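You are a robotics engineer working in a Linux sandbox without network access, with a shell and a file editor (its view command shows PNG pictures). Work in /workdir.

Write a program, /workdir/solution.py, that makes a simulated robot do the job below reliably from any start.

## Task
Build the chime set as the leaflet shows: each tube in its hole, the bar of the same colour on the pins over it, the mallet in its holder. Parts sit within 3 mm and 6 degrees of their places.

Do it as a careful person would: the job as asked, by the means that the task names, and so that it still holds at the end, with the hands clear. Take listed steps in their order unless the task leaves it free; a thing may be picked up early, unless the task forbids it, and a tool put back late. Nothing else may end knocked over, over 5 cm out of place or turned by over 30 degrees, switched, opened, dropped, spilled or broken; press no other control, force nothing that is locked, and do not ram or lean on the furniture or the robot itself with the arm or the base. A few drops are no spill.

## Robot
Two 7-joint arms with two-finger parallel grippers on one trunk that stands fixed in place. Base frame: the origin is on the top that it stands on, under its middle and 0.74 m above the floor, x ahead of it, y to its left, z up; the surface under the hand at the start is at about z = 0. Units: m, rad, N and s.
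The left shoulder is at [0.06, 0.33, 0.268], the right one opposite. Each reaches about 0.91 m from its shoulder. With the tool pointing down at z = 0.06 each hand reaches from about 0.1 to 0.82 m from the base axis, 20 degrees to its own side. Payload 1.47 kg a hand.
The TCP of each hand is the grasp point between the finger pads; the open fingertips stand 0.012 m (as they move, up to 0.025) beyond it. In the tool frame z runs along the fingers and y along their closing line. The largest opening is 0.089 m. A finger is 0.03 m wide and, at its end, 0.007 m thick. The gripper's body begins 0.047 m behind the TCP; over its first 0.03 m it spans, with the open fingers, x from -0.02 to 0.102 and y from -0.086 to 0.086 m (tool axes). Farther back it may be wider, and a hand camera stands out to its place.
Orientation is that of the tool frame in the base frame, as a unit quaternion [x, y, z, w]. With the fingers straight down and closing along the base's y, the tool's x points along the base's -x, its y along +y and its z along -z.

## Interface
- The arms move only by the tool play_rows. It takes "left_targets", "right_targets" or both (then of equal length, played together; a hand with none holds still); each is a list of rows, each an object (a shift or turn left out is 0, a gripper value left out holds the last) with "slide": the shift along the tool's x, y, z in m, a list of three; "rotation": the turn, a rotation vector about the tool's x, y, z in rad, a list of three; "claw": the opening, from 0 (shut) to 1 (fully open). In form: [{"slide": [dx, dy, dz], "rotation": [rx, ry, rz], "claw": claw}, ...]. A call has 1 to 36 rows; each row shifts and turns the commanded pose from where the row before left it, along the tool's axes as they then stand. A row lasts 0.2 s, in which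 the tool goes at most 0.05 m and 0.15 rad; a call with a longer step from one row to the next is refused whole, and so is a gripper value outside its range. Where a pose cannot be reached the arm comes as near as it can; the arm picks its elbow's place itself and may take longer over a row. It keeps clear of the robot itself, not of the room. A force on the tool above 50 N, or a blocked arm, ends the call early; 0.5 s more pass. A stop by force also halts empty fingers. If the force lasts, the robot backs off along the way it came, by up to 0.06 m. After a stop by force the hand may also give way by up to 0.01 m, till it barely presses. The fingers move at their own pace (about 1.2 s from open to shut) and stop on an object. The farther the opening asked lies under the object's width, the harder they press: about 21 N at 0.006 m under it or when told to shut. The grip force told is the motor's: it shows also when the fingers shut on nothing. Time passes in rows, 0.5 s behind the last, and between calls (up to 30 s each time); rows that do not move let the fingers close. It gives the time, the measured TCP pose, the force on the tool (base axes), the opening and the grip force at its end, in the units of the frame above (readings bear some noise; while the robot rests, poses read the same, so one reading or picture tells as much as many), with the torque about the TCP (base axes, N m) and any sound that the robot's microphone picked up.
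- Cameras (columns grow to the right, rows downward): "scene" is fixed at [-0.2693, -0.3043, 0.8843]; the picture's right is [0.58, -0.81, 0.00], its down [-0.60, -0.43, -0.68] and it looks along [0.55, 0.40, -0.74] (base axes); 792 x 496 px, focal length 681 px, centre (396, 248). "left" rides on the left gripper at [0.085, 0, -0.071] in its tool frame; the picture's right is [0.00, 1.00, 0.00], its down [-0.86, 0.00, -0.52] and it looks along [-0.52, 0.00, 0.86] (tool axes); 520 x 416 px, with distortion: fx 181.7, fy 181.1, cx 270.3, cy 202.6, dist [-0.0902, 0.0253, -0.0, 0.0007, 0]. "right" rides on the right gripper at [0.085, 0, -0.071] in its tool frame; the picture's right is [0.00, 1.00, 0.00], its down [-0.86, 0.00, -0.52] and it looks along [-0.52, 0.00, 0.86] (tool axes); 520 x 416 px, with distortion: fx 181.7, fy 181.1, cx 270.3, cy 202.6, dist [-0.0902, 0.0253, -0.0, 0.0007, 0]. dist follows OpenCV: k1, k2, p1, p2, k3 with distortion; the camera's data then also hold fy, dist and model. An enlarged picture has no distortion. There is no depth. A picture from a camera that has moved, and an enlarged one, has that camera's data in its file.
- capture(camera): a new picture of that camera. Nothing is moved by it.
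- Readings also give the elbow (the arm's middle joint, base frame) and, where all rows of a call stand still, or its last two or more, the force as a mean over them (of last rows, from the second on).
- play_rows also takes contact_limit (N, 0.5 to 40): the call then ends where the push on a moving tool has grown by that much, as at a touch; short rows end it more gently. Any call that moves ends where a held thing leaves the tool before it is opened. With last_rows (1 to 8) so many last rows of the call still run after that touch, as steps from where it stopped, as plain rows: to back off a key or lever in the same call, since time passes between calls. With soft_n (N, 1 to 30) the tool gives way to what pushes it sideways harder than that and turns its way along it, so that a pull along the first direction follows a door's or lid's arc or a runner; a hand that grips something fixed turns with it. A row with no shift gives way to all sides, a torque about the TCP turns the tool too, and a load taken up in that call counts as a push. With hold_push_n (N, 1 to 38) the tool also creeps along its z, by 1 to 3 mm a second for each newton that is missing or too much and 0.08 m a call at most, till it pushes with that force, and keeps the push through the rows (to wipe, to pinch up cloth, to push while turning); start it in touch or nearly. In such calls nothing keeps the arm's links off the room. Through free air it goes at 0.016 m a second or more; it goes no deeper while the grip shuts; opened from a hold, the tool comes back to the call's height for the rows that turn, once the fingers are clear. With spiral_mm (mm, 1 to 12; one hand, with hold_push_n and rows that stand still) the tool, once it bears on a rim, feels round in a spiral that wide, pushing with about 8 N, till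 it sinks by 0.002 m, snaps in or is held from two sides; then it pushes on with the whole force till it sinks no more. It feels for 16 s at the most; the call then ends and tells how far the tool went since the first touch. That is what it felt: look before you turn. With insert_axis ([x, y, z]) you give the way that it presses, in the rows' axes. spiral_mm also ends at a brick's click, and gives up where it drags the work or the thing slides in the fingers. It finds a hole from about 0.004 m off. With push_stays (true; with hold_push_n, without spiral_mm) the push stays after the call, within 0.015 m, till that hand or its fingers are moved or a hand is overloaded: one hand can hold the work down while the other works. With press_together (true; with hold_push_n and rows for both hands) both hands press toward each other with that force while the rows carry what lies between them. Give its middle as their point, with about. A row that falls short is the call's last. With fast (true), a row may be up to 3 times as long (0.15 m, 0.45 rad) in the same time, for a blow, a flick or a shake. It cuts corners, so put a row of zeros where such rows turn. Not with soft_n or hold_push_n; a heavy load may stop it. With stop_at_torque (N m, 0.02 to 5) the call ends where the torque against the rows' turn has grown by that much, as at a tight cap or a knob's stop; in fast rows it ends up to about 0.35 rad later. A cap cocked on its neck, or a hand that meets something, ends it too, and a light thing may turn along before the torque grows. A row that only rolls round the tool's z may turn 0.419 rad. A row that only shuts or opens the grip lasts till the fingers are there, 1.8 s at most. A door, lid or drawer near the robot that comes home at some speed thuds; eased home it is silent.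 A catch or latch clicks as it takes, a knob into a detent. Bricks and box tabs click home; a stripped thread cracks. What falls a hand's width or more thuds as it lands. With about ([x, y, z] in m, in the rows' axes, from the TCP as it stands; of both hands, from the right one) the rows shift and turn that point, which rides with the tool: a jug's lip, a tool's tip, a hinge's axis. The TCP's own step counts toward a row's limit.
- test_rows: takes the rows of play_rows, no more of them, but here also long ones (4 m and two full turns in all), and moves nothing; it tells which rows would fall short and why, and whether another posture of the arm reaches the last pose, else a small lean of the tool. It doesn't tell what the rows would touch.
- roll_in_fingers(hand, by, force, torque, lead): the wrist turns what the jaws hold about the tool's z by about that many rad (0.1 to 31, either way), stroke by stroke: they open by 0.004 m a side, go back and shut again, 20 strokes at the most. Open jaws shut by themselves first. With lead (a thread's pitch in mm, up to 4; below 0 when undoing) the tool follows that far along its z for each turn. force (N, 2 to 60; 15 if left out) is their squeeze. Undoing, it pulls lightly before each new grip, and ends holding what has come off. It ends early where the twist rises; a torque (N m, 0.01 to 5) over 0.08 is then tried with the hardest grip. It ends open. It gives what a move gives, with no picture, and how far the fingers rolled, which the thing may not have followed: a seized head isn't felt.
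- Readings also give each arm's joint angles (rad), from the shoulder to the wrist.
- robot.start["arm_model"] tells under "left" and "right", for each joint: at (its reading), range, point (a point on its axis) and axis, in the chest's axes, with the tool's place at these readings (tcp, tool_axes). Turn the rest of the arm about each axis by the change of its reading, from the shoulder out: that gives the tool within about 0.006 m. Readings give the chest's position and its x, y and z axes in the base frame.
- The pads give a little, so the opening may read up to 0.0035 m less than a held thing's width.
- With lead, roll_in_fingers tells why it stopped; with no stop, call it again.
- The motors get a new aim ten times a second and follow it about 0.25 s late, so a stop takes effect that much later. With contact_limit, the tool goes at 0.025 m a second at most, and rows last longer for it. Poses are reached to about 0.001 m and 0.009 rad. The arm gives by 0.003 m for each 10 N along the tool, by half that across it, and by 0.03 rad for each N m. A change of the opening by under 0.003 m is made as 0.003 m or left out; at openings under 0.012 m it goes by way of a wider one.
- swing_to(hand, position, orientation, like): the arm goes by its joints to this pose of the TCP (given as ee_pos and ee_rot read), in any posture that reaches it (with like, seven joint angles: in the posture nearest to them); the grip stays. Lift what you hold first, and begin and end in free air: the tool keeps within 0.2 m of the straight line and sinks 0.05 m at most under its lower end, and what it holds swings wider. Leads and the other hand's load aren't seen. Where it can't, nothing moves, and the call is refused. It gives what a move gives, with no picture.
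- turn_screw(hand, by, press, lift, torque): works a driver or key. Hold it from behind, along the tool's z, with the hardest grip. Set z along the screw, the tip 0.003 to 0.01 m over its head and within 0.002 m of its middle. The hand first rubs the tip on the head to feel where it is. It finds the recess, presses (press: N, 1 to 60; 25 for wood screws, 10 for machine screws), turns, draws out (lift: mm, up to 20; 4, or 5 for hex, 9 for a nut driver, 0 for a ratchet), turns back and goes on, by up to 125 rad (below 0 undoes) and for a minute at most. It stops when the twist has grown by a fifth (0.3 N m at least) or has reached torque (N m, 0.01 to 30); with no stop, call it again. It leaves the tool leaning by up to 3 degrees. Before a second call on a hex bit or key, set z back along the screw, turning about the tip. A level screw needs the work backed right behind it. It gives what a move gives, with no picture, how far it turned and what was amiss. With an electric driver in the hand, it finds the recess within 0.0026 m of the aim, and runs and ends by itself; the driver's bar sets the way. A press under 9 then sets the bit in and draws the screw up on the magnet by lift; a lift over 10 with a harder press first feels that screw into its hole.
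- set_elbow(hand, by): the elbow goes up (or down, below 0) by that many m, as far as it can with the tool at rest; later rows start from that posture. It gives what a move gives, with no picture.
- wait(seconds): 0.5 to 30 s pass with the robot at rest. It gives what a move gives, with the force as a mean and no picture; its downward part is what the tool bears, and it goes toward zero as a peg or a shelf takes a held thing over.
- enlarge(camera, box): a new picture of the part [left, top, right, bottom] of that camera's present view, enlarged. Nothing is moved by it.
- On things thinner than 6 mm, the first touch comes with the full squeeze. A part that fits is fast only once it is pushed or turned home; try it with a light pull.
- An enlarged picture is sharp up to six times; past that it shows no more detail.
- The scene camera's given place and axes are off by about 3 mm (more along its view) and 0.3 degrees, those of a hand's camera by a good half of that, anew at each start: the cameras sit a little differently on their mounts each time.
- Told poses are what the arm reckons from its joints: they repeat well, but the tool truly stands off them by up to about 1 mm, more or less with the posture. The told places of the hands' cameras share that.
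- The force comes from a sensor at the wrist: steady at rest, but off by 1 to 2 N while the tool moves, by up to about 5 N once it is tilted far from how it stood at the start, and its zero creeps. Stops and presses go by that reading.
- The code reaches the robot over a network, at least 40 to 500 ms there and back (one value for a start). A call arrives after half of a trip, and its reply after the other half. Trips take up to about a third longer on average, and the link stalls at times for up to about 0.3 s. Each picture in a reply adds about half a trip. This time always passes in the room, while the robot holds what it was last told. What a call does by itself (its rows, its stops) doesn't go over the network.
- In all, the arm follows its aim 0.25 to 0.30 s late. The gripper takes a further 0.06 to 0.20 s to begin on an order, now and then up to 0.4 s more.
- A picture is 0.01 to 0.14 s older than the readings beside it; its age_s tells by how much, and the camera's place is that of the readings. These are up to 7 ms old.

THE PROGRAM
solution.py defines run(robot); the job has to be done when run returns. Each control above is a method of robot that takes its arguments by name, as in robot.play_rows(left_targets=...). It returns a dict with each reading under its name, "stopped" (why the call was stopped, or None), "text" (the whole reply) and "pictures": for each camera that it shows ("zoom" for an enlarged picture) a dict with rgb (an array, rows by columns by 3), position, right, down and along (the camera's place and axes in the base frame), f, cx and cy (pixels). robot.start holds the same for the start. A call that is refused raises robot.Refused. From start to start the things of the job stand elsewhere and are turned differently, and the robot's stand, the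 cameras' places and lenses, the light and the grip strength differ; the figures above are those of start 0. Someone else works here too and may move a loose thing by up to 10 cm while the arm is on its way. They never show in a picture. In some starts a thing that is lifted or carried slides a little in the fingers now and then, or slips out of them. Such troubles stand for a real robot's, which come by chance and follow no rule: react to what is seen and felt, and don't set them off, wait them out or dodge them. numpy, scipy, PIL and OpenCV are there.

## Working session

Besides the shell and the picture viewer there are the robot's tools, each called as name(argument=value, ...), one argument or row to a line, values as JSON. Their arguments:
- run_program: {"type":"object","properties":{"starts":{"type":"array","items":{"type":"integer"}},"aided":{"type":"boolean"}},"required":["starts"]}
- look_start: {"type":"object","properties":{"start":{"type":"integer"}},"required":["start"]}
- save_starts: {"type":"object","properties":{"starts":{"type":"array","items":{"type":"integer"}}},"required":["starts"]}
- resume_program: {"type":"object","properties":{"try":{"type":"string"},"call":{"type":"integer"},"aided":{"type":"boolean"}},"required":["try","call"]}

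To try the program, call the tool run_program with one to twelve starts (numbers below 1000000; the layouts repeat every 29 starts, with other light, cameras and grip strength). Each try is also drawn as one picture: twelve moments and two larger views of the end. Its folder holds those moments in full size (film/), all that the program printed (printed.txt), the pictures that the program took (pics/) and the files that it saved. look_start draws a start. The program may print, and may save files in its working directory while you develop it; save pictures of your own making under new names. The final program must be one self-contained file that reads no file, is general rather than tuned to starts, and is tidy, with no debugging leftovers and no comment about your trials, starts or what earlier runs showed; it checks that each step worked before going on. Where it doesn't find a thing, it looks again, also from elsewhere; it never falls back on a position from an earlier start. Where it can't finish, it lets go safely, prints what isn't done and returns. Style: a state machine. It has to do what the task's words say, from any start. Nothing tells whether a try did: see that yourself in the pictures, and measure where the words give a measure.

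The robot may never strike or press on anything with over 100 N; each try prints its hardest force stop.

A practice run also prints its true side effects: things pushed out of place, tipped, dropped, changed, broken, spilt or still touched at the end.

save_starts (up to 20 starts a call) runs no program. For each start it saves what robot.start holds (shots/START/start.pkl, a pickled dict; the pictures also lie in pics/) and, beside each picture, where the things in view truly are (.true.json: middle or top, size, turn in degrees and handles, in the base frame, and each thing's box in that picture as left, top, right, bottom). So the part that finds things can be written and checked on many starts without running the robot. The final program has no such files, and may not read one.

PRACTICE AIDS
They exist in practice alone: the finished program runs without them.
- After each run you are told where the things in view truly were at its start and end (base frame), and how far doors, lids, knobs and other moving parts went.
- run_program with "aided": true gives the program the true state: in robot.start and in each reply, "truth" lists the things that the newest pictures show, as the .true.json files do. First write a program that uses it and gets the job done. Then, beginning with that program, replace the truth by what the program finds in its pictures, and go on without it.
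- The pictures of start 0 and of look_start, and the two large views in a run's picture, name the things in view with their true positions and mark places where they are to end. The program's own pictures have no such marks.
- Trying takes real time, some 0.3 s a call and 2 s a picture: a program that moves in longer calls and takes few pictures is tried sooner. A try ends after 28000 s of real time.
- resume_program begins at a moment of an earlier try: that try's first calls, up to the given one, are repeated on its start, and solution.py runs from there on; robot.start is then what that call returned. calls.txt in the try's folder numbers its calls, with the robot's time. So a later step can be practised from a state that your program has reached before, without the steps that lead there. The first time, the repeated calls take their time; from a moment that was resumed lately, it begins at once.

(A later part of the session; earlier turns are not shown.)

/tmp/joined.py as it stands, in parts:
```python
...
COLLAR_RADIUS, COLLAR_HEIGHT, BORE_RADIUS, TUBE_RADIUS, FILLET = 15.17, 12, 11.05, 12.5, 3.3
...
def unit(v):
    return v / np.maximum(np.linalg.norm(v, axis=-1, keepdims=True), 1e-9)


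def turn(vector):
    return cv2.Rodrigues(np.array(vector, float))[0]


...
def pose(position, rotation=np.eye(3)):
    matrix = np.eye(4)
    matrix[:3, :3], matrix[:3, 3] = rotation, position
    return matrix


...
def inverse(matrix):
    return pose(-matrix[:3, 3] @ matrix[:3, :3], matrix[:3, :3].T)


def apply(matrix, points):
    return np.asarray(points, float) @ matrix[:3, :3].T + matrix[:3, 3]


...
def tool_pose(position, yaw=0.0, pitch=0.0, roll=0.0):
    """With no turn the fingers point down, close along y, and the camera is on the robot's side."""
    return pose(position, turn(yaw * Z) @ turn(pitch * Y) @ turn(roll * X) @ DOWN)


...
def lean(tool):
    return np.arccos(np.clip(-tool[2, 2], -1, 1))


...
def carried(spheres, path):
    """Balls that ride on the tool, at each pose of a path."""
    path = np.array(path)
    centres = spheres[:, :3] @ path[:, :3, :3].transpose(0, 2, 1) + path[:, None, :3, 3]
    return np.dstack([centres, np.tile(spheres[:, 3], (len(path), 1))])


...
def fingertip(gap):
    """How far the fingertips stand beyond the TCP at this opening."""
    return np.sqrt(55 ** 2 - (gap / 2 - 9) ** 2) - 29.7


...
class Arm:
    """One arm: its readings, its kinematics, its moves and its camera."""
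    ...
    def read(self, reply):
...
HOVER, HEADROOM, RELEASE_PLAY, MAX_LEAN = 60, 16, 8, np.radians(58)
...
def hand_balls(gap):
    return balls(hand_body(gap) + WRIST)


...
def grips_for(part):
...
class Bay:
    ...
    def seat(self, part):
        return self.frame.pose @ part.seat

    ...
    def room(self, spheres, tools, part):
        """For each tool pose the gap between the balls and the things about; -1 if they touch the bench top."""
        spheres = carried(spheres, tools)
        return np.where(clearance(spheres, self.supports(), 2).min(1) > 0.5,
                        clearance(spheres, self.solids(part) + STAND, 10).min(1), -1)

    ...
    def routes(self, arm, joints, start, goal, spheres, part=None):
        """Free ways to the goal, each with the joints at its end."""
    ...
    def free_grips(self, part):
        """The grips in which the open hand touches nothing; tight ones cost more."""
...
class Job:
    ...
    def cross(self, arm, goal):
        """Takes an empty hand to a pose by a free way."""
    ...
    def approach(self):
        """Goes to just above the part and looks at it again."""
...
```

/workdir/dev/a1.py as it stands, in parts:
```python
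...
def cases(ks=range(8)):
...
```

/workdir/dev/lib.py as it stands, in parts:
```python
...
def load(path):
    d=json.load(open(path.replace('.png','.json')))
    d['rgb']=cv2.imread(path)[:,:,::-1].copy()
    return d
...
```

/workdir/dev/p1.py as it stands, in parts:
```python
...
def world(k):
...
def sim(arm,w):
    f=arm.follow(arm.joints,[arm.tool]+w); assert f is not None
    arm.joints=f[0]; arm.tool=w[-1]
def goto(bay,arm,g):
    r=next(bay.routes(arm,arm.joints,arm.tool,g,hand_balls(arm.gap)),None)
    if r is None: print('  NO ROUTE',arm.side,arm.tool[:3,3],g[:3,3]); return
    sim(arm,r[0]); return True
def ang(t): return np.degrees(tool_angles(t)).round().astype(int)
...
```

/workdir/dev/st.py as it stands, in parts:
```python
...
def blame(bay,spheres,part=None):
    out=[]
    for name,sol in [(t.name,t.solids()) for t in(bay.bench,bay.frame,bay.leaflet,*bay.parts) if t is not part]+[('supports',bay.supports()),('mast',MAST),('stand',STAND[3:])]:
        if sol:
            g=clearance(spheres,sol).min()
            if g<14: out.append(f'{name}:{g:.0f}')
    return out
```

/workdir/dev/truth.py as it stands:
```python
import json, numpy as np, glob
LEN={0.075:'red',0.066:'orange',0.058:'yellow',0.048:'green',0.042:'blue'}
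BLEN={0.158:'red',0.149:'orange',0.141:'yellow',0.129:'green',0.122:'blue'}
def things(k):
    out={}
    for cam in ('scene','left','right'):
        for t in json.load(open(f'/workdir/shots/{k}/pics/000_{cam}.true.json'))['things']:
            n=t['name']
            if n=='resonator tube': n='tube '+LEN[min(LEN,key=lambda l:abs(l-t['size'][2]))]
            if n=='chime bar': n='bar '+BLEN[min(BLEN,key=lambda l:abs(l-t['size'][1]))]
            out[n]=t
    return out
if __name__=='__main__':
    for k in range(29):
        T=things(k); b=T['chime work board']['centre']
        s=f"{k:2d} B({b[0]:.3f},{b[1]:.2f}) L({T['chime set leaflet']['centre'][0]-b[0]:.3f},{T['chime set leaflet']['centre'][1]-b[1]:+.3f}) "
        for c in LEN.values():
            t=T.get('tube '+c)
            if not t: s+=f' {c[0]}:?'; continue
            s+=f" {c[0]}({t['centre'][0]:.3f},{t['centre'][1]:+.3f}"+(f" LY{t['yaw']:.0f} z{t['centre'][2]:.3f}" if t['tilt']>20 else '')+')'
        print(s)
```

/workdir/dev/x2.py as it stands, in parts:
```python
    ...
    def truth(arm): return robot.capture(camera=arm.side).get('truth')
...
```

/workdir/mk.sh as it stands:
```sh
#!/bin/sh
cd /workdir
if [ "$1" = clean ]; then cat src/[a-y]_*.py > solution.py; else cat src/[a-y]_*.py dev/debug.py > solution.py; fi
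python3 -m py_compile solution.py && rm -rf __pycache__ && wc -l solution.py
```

```bash
cd /workdir; cat dev/vw.py; echo -----; cat dev/st.py; echo -----; cat dev/p1.py
```

```text
from lib import *
import pickle
def rundir(n):
    a,_,b=str(n).partition('.'); return sorted(glob.glob(f'/workdir/runs/{int(a):03d}_start{b or "*"}'))[0]
def loadrun(n): return pickle.load(open(rundir(n)+'/views.pkl','rb'))
def mkview(o):
    v=View.__new__(View); v.__dict__.update({k:o[k] for k in('eye','axes','focal','centre','distortion','size')})
    v.rgb=cv2.imdecode(o['png'],1).astype(np.float32); v.layers={}; v.blinds=placed(o['tool'],hand_body(o['gap']),1); return v
_b=Bay(); THINGS={t.name:t for t in(_b.frame,_b.leaflet,*_b.parts)}
def mkbay(state):
    bay=Bay()
    for t in(bay.bench,bay.frame,bay.leaflet,*bay.parts): t.pose=state['poses'][t.name]
    return bay
if __name__=='__main__':
    V,S=loadrun(sys.argv[1]); ims=[]
    for k in map(int,sys.argv[2:]):
        o=V[k]; v=mkview(o); best={}
        for f in o['fits']:
            if f[0] not in best or f[2]>best[f[0]][2]: best[f[0]]=f
        im=np.clip(v.rgb,0,255).astype(np.uint8)[:,:,::-1].copy()
        for name,at,q,st,sp,others in best.values():
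            P,N,K=v.edges(THINGS[name],at,[Solid(*s) for s in others])
            for p,kk in zip(v.project(P),K): cv2.circle(im,tuple(np.round(p*16).astype(int).tolist()),16,[(255,255,0),(0,255,0),(255,0,0),(255,0,255)][kk],-1,cv2.LINE_AA,4)
        cv2.putText(im,f'{k} '+' '.join(f'{f[0]}:{f[2]:.2f}' for f in best.values()),(4,14),0,.45,(255,255,255),1,cv2.LINE_AA); ims.append(im)
    n=len(ims); mont(ims,'/workdir/view/m1.png',min(n,3 if n!=4 else 2) if n<10 else 4,1 if n<=4 else .8 if n<10 else .62)
-----
from vw import *
def restore(run,i):
    V,S=loadrun(run); s=S[i]; bay=mkbay(s); k=int(run.split('.')[1])%29
    class Rb: start=pickle.load(open(f'/workdir/shots/{k}/start.pkl','rb'))
    arms={side:Arm(Rb,side) for side in('left','right')}
    for side,a in arms.items(): a.tool,a.joints,a.gap,a.bias=s['arms'][side]; a.aim=a.tool
    return bay,arms,V,S
def blame(bay,spheres,part=None):
    out=[]
    for name,sol in [(t.name,t.solids()) for t in(bay.bench,bay.frame,bay.leaflet,*bay.parts) if t is not part]+[('supports',bay.supports()),('mast',MAST),('stand',STAND[3:])]:
        if sol:
            g=clearance(spheres,sol).min()
            if g<14: out.append(f'{name}:{g:.0f}')
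    return out
-----
from lib import *
import pickle, truth
def world(k):
    T=truth.things(k); bay=Bay(); b=1000*np.array(T['chime work board']['centre'])
    bay.bench.pose=pose((b[0],b[1]+9,0)); bay.frame.pose=pose((b[0],b[1]+9,87))
    l=1000*np.array(T['chime set leaflet']['centre']); bay.leaflet.pose=pose((l[0]-55,l[1],0))
    for n,t,br in zip(NOTES,bay.tubes,bay.bars):
        d=T['tube '+n.colour]; c=1000*np.array(d['centre'])
        if d['tilt']<20: t.pose=pose((c[0],c[1],1000*d['foot_top_z'][1]))
        else:
            u=heading(np.radians(d['yaw']-90)); out=(c-b)*(1,0,0) if abs(c[0]-b[0])>100 else (c-b)*(0,1,0)
            t.pose=t.lying(c*(1,1,0),u*np.sign(u@out))
        br.pose=pose((b[0],b[1]+dict(orange=189,green=233,red=277,blue=321,yellow=365)[n.colour],27))
    bay.mallet.pose=pose((b[0]+55,b[1]-350,177))
    return bay
def planar(arm):
    if abs(arm.joints[2])<.6: return
    j=arm.joints
    for _ in range(60):
        t,p,ax=arm.kinematics(j); J=np.hstack([np.cross(ax,t[:3,3]-p)/1000,ax]).T; n=np.linalg.svd(J)[2][-1]
        n*=np.sign(n[:3]@np.cross(ax[:3],p[3]-p[:3])[:,2]); k=arm.track(j+.06*n,arm.tool)
        if arm.kinematics(k)[1][3,2]<=p[3,2] or (np.abs(k)[[0,2,4,6]]>3).any() or k[3]>max(3.1,j[3]) or k[1]<-2: break
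        j=k
    arm.joints=j
def sim(arm,w):
    f=arm.follow(arm.joints,[arm.tool]+w); assert f is not None
    arm.joints=f[0]; arm.tool=w[-1]
def goto(bay,arm,g):
    r=next(bay.routes(arm,arm.joints,arm.tool,g,hand_balls(arm.gap)),None)
    if r is None: print('  NO ROUTE',arm.side,arm.tool[:3,3],g[:3,3]); return
    sim(arm,r[0]); return True
def ang(t): return np.degrees(tool_angles(t)).round().astype(int)
if __name__=='__main__':
  for k in map(int,sys.argv[1:]):
    class Rb: start=pickle.load(open(f'/workdir/shots/{k}/start.pkl','rb'))
    arms=[Arm(Rb,s) for s in('left','right')]; bay=world(k); print('start',k)
    look={a.side:tool_pose(apply(bay.bench.pose,(-10,y,330)),np.pi) for a,y in zip(arms,(270,-230))}
    for a in arms:
        sim(a,[tool_pose((280,a.tool[1,3],360))]); a.gap=40; goto(bay,a,look[a.side])
    order=sorted(bay.tubes,key=lambda t:-round(t.pose[2,2]))+[bay.bars[i] for i in (3,1,0,4,2)]+[bay.mallet]
    for part in order:
        for _ in range(4):
            t=time.time(); pl=bay.plan(arms,part,lambda a,w:all(o is a or o.parked() or goto(bay,o,o.parking) for o in arms))
            if not pl: print('  FAIL',part.name,part.pose[:3,3]); break
            a,g=pl.arm,pl.grip; lift=bay.lift(part,g.tool); sim(a,pl.route+[g.tool]); q=a.joints; sim(a,lift)
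            goal,route=next(bay.carries(a,a.joints,a.tool,part,g,bay.goals(a,part,pl.kind,g)))
            gap=bay.room(hand_balls(g.opening),[g.tool],part)[0]
            sim(a,route+[goal.tool]); part.pose=bay.seat(part) if pl.kind==SEAT else goal.tool@g.held
            if len(sys.argv)<4 or abs(a.joints[2])>1.2 or abs(q[2])>1.2 or pl.kind!=SEAT or g.cost>1.5 and isinstance(part,Tube) or time.time()-t>3: print(f'  {part.name:12s} {a.side:5s} {pl.kind:8s} at{g.tool[:3,3].round()} {ang(g.tool)} w{g.width:.0f}/{g.opening:.0f} gap{gap:.1f} c{g.cost:.1f} -> {goal.tool[:3,3].round()} {ang(goal.tool)} h{max(w[2,3] for w in route):.0f} q{q.round(1)} {time.time()-t:.1f}s')
            sim(a,[backed(goal.tool,HOVER)]); planar(a)
            if pl.kind==SEAT: break
```

```bash
cd /workdir; cat dev/x2.py | head -80; cat > dev/a2.py <<'E'
from a1 import *
rows=[]
for tag,V,r,bay,part,T,off in cases():
    tr=T[part.name]; c=apply(inverse(bay.bench.pose),1000*np.array(tr['centre'])+off); n=apply(inverse(bay.bench.pose),r['near'])
    rows.append((part.name.split()[-1],f"{tag} {part.name.split()[0][:3]} from{n.round().astype(int)} at{c.round().astype(int)} t{tr['tilt']:.0f} y{tr['yaw']:.0f}"))
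for k in('bar','tube','mallet'):
    print(k); print('\n'.join(r for n,r in rows if n==k))
E
python3 dev/a2.py
```

```text
# drop experiment
def run(robot):
    import random
    job = Job(robot); bay = job.bay; out = []
    random.seed(int(robot.start['left_ee_pos'][0] * 1e4))
    def truth(arm): return robot.capture(camera=arm.side).get('truth')
    try:
        job.find_frame(); job.survey()
        order = [bay.bars[k] for k in (3, 1, 0, 4, 2)] + [t for t in bay.tubes if t.pose is not None and t.pose[2, 2] > .9][:3] + [bay.mallet]
        for part in order:
            if part.pose is None: continue
            job.plan = bay.pick(list(job.arms.values()), part, SEAT, job.allows)
            if not job.plan: _log('NO PLAN', part.name); continue
            job.arm, job.part, job.grip = job.plan.arm, part, job.plan.grip; arm = job.arm
            if job.approach() != job.grasp or job.grasp() != job.carry:
                _log('NO GRASP', part.name); part.pose = None; continue
            grip = job.grip._replace(tool=arm.tool); part.pose = arm.tool @ grip.held
            goal, route = next(bay.carries(arm, arm.joints, arm.tool, part, grip, bay.goals(arm, part, SEAT, grip)), (None, None))
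            if route:
                path = between([arm.aim] + route + [shifted(route[-1], part.sidestep * Y)], 35, 0.14)[1:]
                k = random.randint(1, len(path)); rows = rows_along([arm.aim] + path[:k + 1] + [path[min(k, len(path) - 1)]] * 2)[-36:]
                for r in rows[k - 1:]: r['claw'] = (grip.width + 14) / 89
                arm.aim = None; arm.read(robot.play_rows(**{arm.side + '_targets': rows}))
                _log('DROP', part.name, k, len(path), arm.tool[:3, 3])
            else: arm.set_gap(50)
            part.pose = None
            near = apply(inverse(bay.bench.pose), arm.tool[:3, 3]); rec = dict(name=part.name, near=arm.tool[:3, 3], side=arm.side, views=[], truths=[],
                poses={t.name: t.pose for t in (bay.bench, bay.frame, bay.leaflet, *bay.parts)})
            for dx, dy, yaw in ((0, 0, 180), (0, 100, 180), (0, -100, 180), (-30, 0, 90 * arm.sign)):
                if job.visit(arm, (-10 + dx, near[1] + dy, 300), yaw):
                    a = arm.look(arm.tool[:3, 3] * (1, 1, 0) + grid(250, 250, 250))
                    b = arm.look(rec['near'] * (1, 1, 0) + 50 * Z + grid(50, 100, 100, 50))
                    rec['views'].append((a.number, b.number if b else None)); rec['truths'].append(truth(arm))
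            out.append(rec)
    except _TimeUp: pass
    finally:
        _pickle.dump((_VIEWS, out), open('views.pkl', 'wb'))
bar
0:0 gre from[ -1 225 155] at[  1 226  25] t0 y-97
0:1 red from[  0  68 155] at[ -6 214  30] t180 y63
0:2 blu from[  0 144 153] at[  0 180  33] t5 y-90
0:3 yel from[  0  -1 154] at[-8 20 89] t180 y90
1:0 gre from[  0 -11 154] at[ 0 20 89] t180 y90
1:1 red from[  0  90 155] at[  1 127  93] t0 y-90
1:2 blu from[  2 246 155] at[  2 253  28] t4 y-143
1:3 yel from[141 294  75] at[-40 292 280] t1 y1
2:0 gre from[ -1 158 154] at[  2 296  30] t180 y87
2:1 ora from[  0  49 173] at[ 0 70 91] t13 y-89
2:2 yel from[  1 -23 154] at[  0 -25  89] t180 y90
3:0 gre from[  1 157 155] at[ -1 186  30] t0 y-92
3:1 red from[  0 120 154] at[  1 153  20] t28 y-90
3:2 blu from[  1 -25 154] at[ 8 20 89] t180 y90
3:3 yel from[  1 342 155] at[ -3 354  25] t0 y-98
4:0 gre from[  0 -67 154] at[ -2 -23  89] t0 y-92
4:1 ora from[  0 164 174] at[  0 152  20] t154 y89
4:2 red from[  0 210 154] at[  3 262  25] t0 y-92
4:3 blu from[  0 279 155] at[  0 312  25] t0 y-87
4:4 yel from[  1 356 154] at[  0 356  25] t0 y-90
5:0 gre from[ -1 191 154] at[ -1 224  25] t0 y-91
5:1 red from[ -1 268 131] at[ -1 268  25] t0 y-91
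5:2 blu from[ -1 -57 155] at[  0 -25  89] t180 y90
5:3 yel from[  0 293 155] at[  0 355  25] t0 y-90
6:0 gre from[  1 -67 154] at[  0 -45 107] t0 y-90
6:1 ora from[  1  27 153] at[ 0 23 89] t0 y-90
6:2 red from[  0 149 154] at[  1 176  25] t0 y-88
6:3 blu from[  -2 -112  156] at[ -2 -65  89] t0 y-90
6:4 yel from[ -1 162 155] at[  0 198  28] t12 y-90
7:0 gre from[  0 190 154] at[  1 226  25] t0 y-90
7:1 red from[ -1 239 154] at[  2 268  25] t0 y-91
7:2 blu from[ -1 280 155] at[  2 317  25] t0 y-96
7:3 yel from[  1  33 155] at[  5 110  94] t13 y-90
tube
0:4 red from[-33 -55 218] at[-177 -153   14] t88 y132
0:5 ora from[  51 -150  210] at[  80 -248   26] t88 y16
0:6 yel from[  -3 -157  201] at[  25 -218   26] t87 y44
1:4 red from[-23 -25 219] at[-22 -26 124] t0 y-93
1:5 ora from[ 18 -49 210] at[ 51 -63  99] t86 y-73
2:3 red from[-25  -9 218] at[-28 -62 100] t87 y-74
2:4 ora from[  0  45 180] at[ 0 47 68] t10 y-33
2:5 yel from[-28 -97 201] at[ -46 -151   73] t0 y107
3:4 red from[-34 -30 219] at[-132   59   14] t88 y-163
3:5 ora from[  35 -108  209] at[  47 -147  123] t0 y172
3:6 yel from[ -2  -1 170] at[  1   7 104] t78 y-165
4:5 red from[-20 -60 218] at[ -32 -221   26] t88 y-8
4:6 ora from[  2  14 204] at[-4 29 99] t87 y-170
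4:7 yel from[   5 -175  171] at[   7 -163   41] t0 y-134
5:4 red from[-123 -186  219] at[-154 -288   14] t88 y-10
5:6 yel from[  -6 -255  202] at[ -33 -277   26] t87 y22
6:5 red from[ -52 -267  218] at[ -58 -214   26] t88 y20
6:6 ora from[ 37 -81 209] at[  54 -135  123] t0 y97
6:7 yel from[  0   0 201] at[-10 -97 102] t92 y4
7:4 red from[-131 -255  187] at[-157 -171   14] t88 y27
7:5 ora from[  0  45 179] at[-1 21 98] t90 y-178
7:6 yel from[ -28 -127  201] at[ -59 -186   26] t86 y-40
mallet
0:7 mal from[  51 -218  280] at[ -68 -226   20] t87 y168
1:6 mal from[  50 -218  280] at[  48 -215   61] t58 y-153
2:6 mal from[  49 -171  281] at[ 114 -241   15] t92 y-147
3:7 mal from[  53 -323  281] at[  54 -358  101] t0 y-91
4:8 mal from[  52 -288  280] at[  25 -231   50] t67 y-143
5:7 mal from[  50 -184  281] at[  63 -194   19] t88 y-33
6:8 mal from[  50 -171  281] at[  88 -113   18] t88 y-12
7:7 mal from[  50 -171  280] at[ 115 -281   15] t92 y-160
```

```bash
cd /workdir; ./mk.sh; cat dev/lib.py; python3 - <<'E'
import sys; sys.path.insert(0,'dev')
import truth
for n,t in truth.things(22).items(): print(n,t['centre'],t['size'],t['yaw'],t['tilt'])
E
ls shots/22 shots/22/pics; cd dev; time python3 p1.py 22 2>&1 | cut -c1-220
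```

```text
1607 solution.py
import sys, json, glob, os, time
sys.path.insert(0,'/workdir/dev')
_src=''.join(open(f).read() for f in sorted(glob.glob('/workdir/src/[a-y]_*.py')))
open('/tmp/joined.py','w').write(_src)
exec(compile(_src,'/tmp/joined.py','exec'))
from mont import mont
np.set_printoptions(precision=2,suppress=True,linewidth=170)
def load(path):
    d=json.load(open(path.replace('.png','.json')))
    d['rgb']=cv2.imread(path)[:,:,::-1].copy()
    return d
CAM=np.array([85,0,-71.])
CAMAX=np.array([[0,1,0],[-0.8553,0,-0.5182],[-0.5182,0,0.8553]]).T
def tool_of(v):
    R=v.axes@CAMAX.T
    return pose(v.eye-R@CAM,R)
def draw(v,items,scale=1.5,others=()):
    im=cv2.resize(np.clip(v.rgb,0,255).astype(np.uint8)[:,:,::-1],None,fx=scale,fy=scale,interpolation=cv2.INTER_CUBIC)
    for th,at in items:
        P,N,K=v.edges(th,at,list(others))
        for p,k in zip(v.project(P),K):
            cv2.circle(im,tuple(np.round(((p+.5)*scale-.5)*16).astype(int).tolist()),20,[(255,255,0),(0,255,0),(255,0,0),(255,0,255)][k],-1,cv2.LINE_AA,4)
    return im
def show(at): return f'{at[:3,3]} z{at[:3,2]*57.3} x{at[:3,0]*57.3}'
def wire(v,im,solids,scale=1.5,col=(0,255,0)):
    for s in solids:
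        if s.round:
            a=np.linspace(0,2*np.pi,25); L=[np.column_stack([s.half[0]*np.cos(a),s.half[0]*np.sin(a),0*a+z]) for z in(-s.half[2],s.half[2])]
        else:
            C=np.array(list(itertools.product((-1,1),repeat=3)))
            L=[np.linspace(a,b,12)*s.half for a in C for b in C if np.abs(a-b).sum()==2 and (a<=b).all()]
        for l in L:
            P=apply(s.pose,l)
            if ((P-v.eye)@v.axes[:,2]<10).any(): continue
            cv2.polylines(im,[np.round(((v.project(P)+.5)*scale-.5)*16).astype(np.int32)],False,col,1,cv2.LINE_AA,4)
    return im
tube red [0.229, -0.108, 0.05] [0.03, 0.029, 0.075] 8.0 0
bar red [0.285, 0.407, 0.025] [0.026, 0.158, 0.005] -90.0 0
tube orange [0.335, -0.07, 0.045] [0.03, 0.029, 0.066] -90.0 0
bar orange [0.285, 0.319, 0.025] [0.026, 0.149, 0.005] -90.0 0
tube yellow [0.25, -0.263, 0.041] [0.03, 0.029, 0.058] -4.0 0
bar yellow [0.285, 0.495, 0.025] [0.026, 0.141, 0.005] -90.0 0
tube green [0.299, -0.134, 0.036] [0.03, 0.029, 0.048] 87.0 0
bar green [0.285, 0.363, 0.025] [0.026, 0.129, 0.005] -90.0 0
tube blue [0.409, -0.116, 0.014] [0.03, 0.029, 0.042] 138.0 86
bar blue [0.285, 0.451, 0.025] [0.026, 0.122, 0.005] -90.0 0
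chime mallet [0.34, -0.22, 0.101] [0.024, 0.024, 0.177] -90.0 0
shots/22:
pics
start.pkl

shots/22/pics:
000_left.json
000_left.png
000_left.true.json
000_right.json
000_right.png
000_right.true.json
000_scene.json
000_scene.png
000_scene.true.json
start 22
  red tube     right seat     at[ 229. -108.   98.] [-120    0    0] w30/42 gap10.0 c0.0 -> [285. 229. 114.] [180   0   0] h219 q[ 0.7 -0.5  0.2  2.9  0.2  0.7 -0.2] 0.7s
  orange tube  right seat     at[335. -70.  89.] [-135    0    0] w30/42 gap10.0 c0.0 -> [285. 184. 116.] [-165    0    0] h210 q[ 0.3 -0.1  0.4  2.6  0.   0.6 -0.1] 0.7s
  yellow tube  right seat     at[ 250. -263.   81.] [180   0   0] w30/42 gap10.0 c0.0 -> [285. 139. 116.] [-165    0    0] h202 q[ 0.6 -0.9 -0.4  3.1 -0.4  0.9  0.6] 0.7s
  green tube   right seat     at[ 299. -134.   71.] [-135    0    0] w30/42 gap10.0 c0.0 -> [285.  94. 116.] [-165    0    0] h192 q[ 1.  -0.2 -0.3  2.8 -0.1  0.6 -0. ] 0.6s
  FAIL blue tube [ 422.94 -100.52   16.22]
  green bar    left  seat     at[285. 363.  45.] [180   0   0] w26/38 gap1.8 c1.7 -> [285.  94. 127.] [180   0   0] h155 q[-0.2 -0.5  0.   3.1  0.   0.5 -0.2] 0.2s
  orange bar   left  seat     at[285. 324.  44.] [180   0  14] w26/38 gap2.1 c5.1 -> [285. 189. 130.] [180   0  14] h154 q[ 0.1 -0.4 -0.2  3.1  0.2  0.5 -0.4] 0.1s
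  red bar      left  seat     at[285. 407.  45.] [180   0   0] w26/38 gap1.8 c1.7 -> [285. 229. 127.] [180   0   0] h155 q[-0.2 -0.4 -0.2  3.1 -0.2  0.5 -0.2] 0.1s
  blue bar     left  seat     at[285. 451.  45.] [180   0   0] w26/38 gap1.8 c1.7 -> [285.  49. 127.] [180   0   0] h155 q[-0.2 -0.4 -0.4  3.  -0.3  0.5 -0.3] 0.1s
  yellow bar   left  seat     at[285. 495.  45.] [180   0   0] w26/38 gap10.0 c0.0 -> [285. 139. 127.] [180   0   0] h155 q[-0.1 -0.3 -0.6  2.9 -0.4  0.5 -0.4] 0.1s
  mallet       right seat     at[ 340. -220.  186.] [-165    0    0] w24/36 gap10.0 c0.0 -> [335. -10. 231.] [-180    0    0] h281 q[ 1.1 -0.7 -0.6  2.6 -0.4  1.1  0.5] 0.1sTraceback (most recent call last):
  File "<stdin>", line 3, in <module>
KeyError: 'size'

real	0m4.996s
user	0m4.884s
sys	0m0.180s
```

look_start(
  start=22,
)

```text
time_s: 0.0
left_ee_pos: [0.3897, -0.0265, 0.3003]
left_ee_rot: [0.0, 1.0, 0.0, -0.001]
left_contact_force: [0.0, 0.0, 0.0]
left_wrist_torque: [0.0, 0.0, 0.0]
left_finger_gap: 0.0888
left_grip_force: 0.1
left_joint angles: [0.745, 0.023, 0.08, 1.806, -0.002, 1.314, -2.316]
left_elbow: [0.101, 0.287, 0.5599]
right_ee_pos: [0.3538, -0.2982, 0.3974]
right_ee_rot: [0.0, 1.0, 0.0, 0.0]
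right_contact_force: [0.0, 0.0, 0.0]
right_wrist_torque: [0.0, 0.0, 0.0]
right_finger_gap: 0.0888
right_grip_force: 0.0
right_joint angles: [1.292, -0.864, -0.632, 2.039, -0.483, 1.829, -2.426]
right_elbow: [0.0361, -0.526, 0.4899]
chest position: [0.0, -0.0, 0.2679]
chest axes: [[1.0, -0.0002, 0.0], [0.0002, 1.0, 0.0], [0.0, 0.0, 1.0]]
pictures: runs/017_start22/pics/000_scene.png, runs/017_start22/pics/000_right.png, runs/017_start22/pics/000_left.png
```

View /workdir/runs/017_start22/pics/000_scene.png

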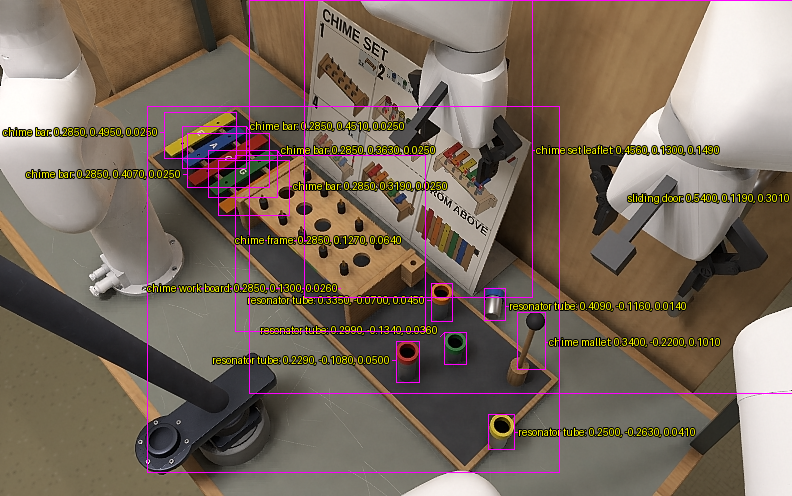

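```bash
cd /workdir/dev; cat > p2.py <<'E'
from p1 import *
from st import blame
k=22
print({n:(t['centre'],t.get('size')) for n,t in truth.things(k).items() if 'leaf' in n or 'board' in n})
class Rb: start=pickle.load(open(f'/workdir/shots/{k}/start.pkl','rb'))
arms=[Arm(Rb,s) for s in('left','right')]; bay=world(k)
for a in arms:
    sim(a,[tool_pose((280,a.tool[1,3],360))]); a.gap=40; goto(bay,a,a.parking)
for t in bay.tubes[:4]: t.pose=bay.seat(t)
part=bay.tubes[4]; print(part.pose, bay.leaflet.pose[:3,3])
G=grips_for(part); print(len(G)); F=bay.free_grips(part); print(len(F))
for g in sorted(F,key=lambda g:g.cost)[:10]: print(ang(g.tool),g.width,g.opening,round(g.cost,1),g.held[2,2].round(2))
import collections
c=collections.Counter()
for g in G:
    if g.opening-g.width<8:
        s=carried(hand_balls(g.opening),[g.tool]); 
        b=[x for x in blame(bay,s,part) if float(x.split(':')[1])<1]
        if lean(g.tool)<.4 and abs(g.tool[2,1])<.1: print(ang(g.tool),g.width,b)
E
python3 p2.py
```

```text
{'chime set leaflet': ([0.456, 0.13, 0.149], [0.42, 0.11, 0.297]), 'chime work board': ([0.285, 0.13, 0.026], [0.79, 0.2, 0.052])}
[[   0.59   -0.45    0.67  422.94]
 [  -0.45    0.5     0.74 -100.52]
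 [  -0.67   -0.74    0.09   16.22]
 [   0.      0.      0.      1.  ]] [401. 130.   0.]
396
2
[50  2 15] 25.0 37.0 3.7 -0.13
[50  2 15] 25.0 32.0 4.5 -0.13
[-132  -17    0] 30.34 ['bench:-7', 'leaflet:-52']
[-132  -10    0] 30.34 ['leaflet:-45']
[-132   -2    0] 30.34 ['leaflet:-47']
[-132    5    0] 30.34 ['leaflet:-48']
[-132   13    0] 30.34 ['leaflet:-39']
[-132   20    0] 30.34 ['leaflet:-29']
[ 48 -20   0] 30.34 ['leaflet:-4']
[ 48 -13   0] 30.34 ['leaflet:-6']
[48 -5  0] 30.34 ['leaflet:-16']
[48  2  0] 30.34 ['leaflet:-23']
[48 10  0] 30.34 ['leaflet:-32']
[48 17  0] 30.34 ['bench:-7', 'leaflet:-52']
[-132  -17    0] 25.0 ['leaflet:-51', 'supports:-4']
[-132  -10    0] 25.0 ['leaflet:-49', 'supports:-4']
[-132   -2    0] 25.0 ['leaflet:-42', 'supports:-4']
[-132    5    0] 25.0 ['leaflet:-34', 'supports:-5']
[-132   13    0] 25.0 ['leaflet:-25', 'supports:-6']
[-132   20    0] 25.0 ['leaflet:-15', 'supports:-7']
[ 48 -20   0] 25.0 ['mallet:-2', 'supports:-7']
[ 48 -13   0] 25.0 ['mallet:-2', 'supports:-6']
[48 -5  0] 25.0 ['mallet:0', 'supports:-5']
[48  2  0] 25.0 ['leaflet:-7', 'supports:-4']
[48 10  0] 25.0 ['leaflet:-15', 'supports:-4']
[48 17  0] 25.0 ['leaflet:-35', 'supports:-4']
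[-42   0   5] 42 ['leaflet:-14', 'supports:-6']
[-41  11   5] 42 ['leaflet:-7', 'supports:-4']
[-43 -11   5] 42 ['leaflet:-8', 'supports:-8']
[138   0  -5] 42 ['leaflet:-14', 'supports:-6']
[139 -11  -5] 42 ['leaflet:-7', 'supports:-4']
[137  11  -5] 42 ['leaflet:-8', 'supports:-8']
```

```bash
cd /workdir/dev; cat > p3.py <<'E'
exec(open('p2.py').read().split('G=grips_for')[0])
axis=part.pose[:3,2]; level=unit(np.cross(axis,Z)); res=[]
for along,r,depth,spin,slant,aside,sense in itertools.product((-6,),(COLLAR_RADIUS,),(8,4),np.radians(np.arange(-30,31,7.5)),np.radians(np.arange(-180,180,7.5)),(-8,0,8),(1,-1)):
    closing=sense*turn(spin*axis)@level; approach=turn(slant*closing)@-axis
    if -approach[2]<np.cos(MAX_LEAN): continue
    across=np.cross(closing,approach); R=np.column_stack([across,closing,approach])
    res.append((depth,aside,pose(apply(part.pose,along*Z)-R@(aside,0,fingertip(2*r)-depth),R)))
for o in (42.3,37.3):
    gaps=bay.room(hand_balls(o),[t for _,_,t in res],part)
    for i in np.argsort(-gaps)[:10]: print(o,res[i][:2],ang(res[i][2]),gaps[i].round(1),blame(bay,carried(hand_balls(o),[res[i][2]]),part))
E
python3 p3.py | tail -20
```

```text
42.3 (4, -8) [48 -5 15] 4.1 ['leaflet:4', 'mallet:8', 'supports:5']
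42.3 (8, -8) [48 -5 15] 3.1 ['leaflet:3', 'mallet:8', 'supports:1']
42.3 (4, -8) [48 -5  7] -0.4 ['leaflet:-0', 'mallet:7', 'supports:2']
42.3 (4, 0) [-138   27  -17] -0.6 ['leaflet:-1', 'mallet:5', 'supports:1']
42.3 (4, 0) [ 45 -12  23] -0.9 ['bench:8', 'leaflet:-1', 'mallet:9', 'supports:1']
42.3 (8, -8) [-154   37  -38] -1.0 ['leaflet:-1', 'mallet:8', 'supports:-4']
42.3 (8, 8) [-140   18  -32] -1.0 ['bench:-4', 'leaflet:4', 'supports:-9']
42.3 (8, 0) [-140   18  -32] -1.0 ['bench:-4', 'leaflet:-1', 'supports:-6']
42.3 (8, -8) [-140   18  -32] -1.0 ['bench:-9', 'leaflet:-4', 'supports:-4']
42.3 (8, 8) [-136   12  -31] -1.0 ['bench:-11', 'leaflet:-5', 'supports:-7']
37.3 (4, -8) [48 -5 15] 5.0 ['leaflet:5', 'mallet:8', 'supports:4']
37.3 (8, -8) [48 -5 15] 4.0 ['leaflet:4', 'mallet:8', 'supports:1']
37.3 (4, 0) [-138   27  -17] 0.7 ['leaflet:1', 'mallet:5', 'supports:1']
37.3 (4, 0) [ 45 -12  23] 0.4 ['bench:8', 'leaflet:0', 'mallet:9', 'supports:1']
37.3 (4, -8) [48 -5  7] -0.4 ['leaflet:-0', 'mallet:7', 'supports:2']
37.3 (4, 0) [ 46 -12  15] -0.6 ['leaflet:-1', 'mallet:4', 'supports:4']
37.3 (4, 0) [48 -5 15] -1.0 ['bench:10', 'leaflet:-1', 'supports:5']
37.3 (4, -8) [ 37  14 -31] -1.0 ['frame:6', 'leaflet:-17', 'supports:-1']
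37.3 (4, -8) [ 23  33 -37] -1.0 ['bench:5', 'leaflet:-46', 'supports:-1']
37.3 (4, 8) [ 28  27 -34] -1.0 ['leaflet:-44', 'supports:-8']
```

```bash
cd /workdir/dev; cat > h2.py <<'E'
from p1 import *
from st import blame
for k in (22,0):
  class Rb: start=pickle.load(open(f'/workdir/shots/{k}/start.pkl','rb'))
  arms=[Arm(Rb,s) for s in('left','right')]; bay=world(k); print('bench',bay.bench.pose[:3,3])
  for t in bay.tubes: t.pose=bay.seat(t)
  for a in arms:
    sim(a,[tool_pose((280,a.tool[1,3],360))]); a.gap=40; goto(bay,a,a.parking)
  for a in arms:
    for x,z in itertools.product((260,),(260,320,380)):
      for spin in (0,90,180,270):
        zt=-a.sign*Y; xt=turn(np.radians(spin)*Y)@X; T=pose((x,a.sign*22,z),np.column_stack([xt,np.cross(zt,xt),zt]))
        for name,start in (('park',a.parking),('work',tool_pose((bay.bench.pose[0,3],bay.bench.pose[1,3]+a.sign*100,200),np.pi))):
            j=a.joints
            if name=='work': j=next(bay.routes(a,j,a.parking,start,hand_balls(40)))[1]
            r=next(bay.routes(a,j,start,T,hand_balls(26)),None)
            if r and (a.side=='left' or k==0): print(a.side,x,z,spin,name,ang(T),r[1].round(1))
E
python3 h2.py
```

```text
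bench [285. 139.   0.]
left 260 260 0 park [180   0  90] [ 0.4 -0.5 -0.1  3.   1.9  1.3 -1. ]
left 260 260 0 work [180   0  90] [ 0.6 -0.5 -0.2  3.   1.8  1.2 -1. ]
left 260 260 90 park [180 -90  90] [-0.1 -0.6  0.4  3.   2.   1.6  0.7]
left 260 260 90 work [180 -90  90] [ 0.2 -0.5  0.2  3.   1.9  1.4  0.6]
left 260 320 0 park [180   0  90] [ 0.4 -0.8 -0.   3.   1.8  1.2 -0.7]
left 260 320 0 work [180   0  90] [ 0.5 -0.8 -0.1  3.   1.8  1.2 -0.7]
left 260 320 90 park [180 -90  90] [-0.  -0.8  0.4  3.   1.9  1.5  1. ]
left 260 320 90 work [180 -90  90] [ 0.1 -0.8  0.2  3.   1.9  1.4  0.9]
left 260 380 0 park [180   0  90] [ 0.3 -0.9  0.1  2.9  1.8  1.3 -0.5]
left 260 380 0 work [180   0  90] [ 0.4 -0.9  0.   2.9  1.8  1.2 -0.5]
left 260 380 90 park [180 -90  90] [-0.1 -1.   0.4  2.9  1.9  1.6  1.2]
left 260 380 90 work [180 -90  90] [ 0.  -1.   0.3  2.9  1.9  1.5  1.2]
bench [285. 189.   0.]
left 260 260 0 park [180   0  90] [ 0.3 -0.5  0.1  3.   1.9  1.4 -0.9]
left 260 260 0 work [180   0  90] [ 0.5 -0.5 -0.2  3.   1.9  1.3 -1. ]
left 260 260 90 park [180 -90  90] [-0.2 -0.6  0.5  3.   2.   1.6  0.7]
left 260 260 90 work [180 -90  90] [ 0.1 -0.5  0.2  3.   1.9  1.5  0.7]
left 260 320 0 park [180   0  90] [ 0.3 -0.8  0.1  3.   1.9  1.3 -0.7]
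left 260 320 0 work [180   0  90] [ 0.4 -0.8  0.   3.   1.8  1.3 -0.7]
left 260 320 90 park [180 -90  90] [-0.1 -0.9  0.4  3.   2.   1.6  1. ]
left 260 320 90 work [180 -90  90] [ 0.1 -0.8  0.3  3.   1.9  1.5  0.9]
left 260 380 0 park [180   0  90] [ 0.2 -0.9  0.2  2.9  1.8  1.3 -0.4]
left 260 380 0 work [180   0  90] [ 0.3 -0.9  0.1  2.9  1.8  1.3 -0.5]
left 260 380 90 park [180 -90  90] [-0.2 -1.   0.4  2.9  1.9  1.7  1.2]
left 260 380 90 work [180 -90  90] [-0.  -1.   0.3  2.9  1.9  1.6  1.2]
right 260 260 0 park [180   0 -90] [ 0.9 -0.6 -0.5  3.   1.8  1.1 -1. ]
right 260 260 0 work [180   0 -90] [ 0.4 -0.5 -0.   3.   1.9  1.3 -1. ]
right 260 260 90 park [180 -90 -90] [ 0.1 -0.5  0.2  3.   1.9  1.5  0.7]
right 260 260 90 work [180 -90 -90] [-0.  -0.6  0.4  3.   1.9  1.5  0.7]
right 260 320 0 park [180   0 -90] [ 0.9 -0.8 -0.4  3.   1.7  0.9 -0.8]
right 260 320 0 work [180   0 -90] [ 0.5 -0.8 -0.   3.   1.8  1.2 -0.7]
right 260 320 90 park [180 -90 -90] [ 0.2 -0.8  0.2  3.   1.9  1.4  0.9]
right 260 320 90 work [180 -90 -90] [ 0.  -0.8  0.3  3.   1.9  1.5  0.9]
right 260 380 0 park [180   0 -90] [ 0.7 -0.9 -0.2  2.9  1.7  1.  -0.5]
right 260 380 0 work [180   0 -90] [ 0.4 -0.9  0.   2.9  1.8  1.2 -0.5]
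right 260 380 90 park [180 -90 -90] [ 0.1 -1.   0.3  2.9  1.9  1.5  1.2]
right 260 380 90 work [180 -90 -90] [-0.  -1.   0.3  2.9  1.9  1.5  1.2]
```

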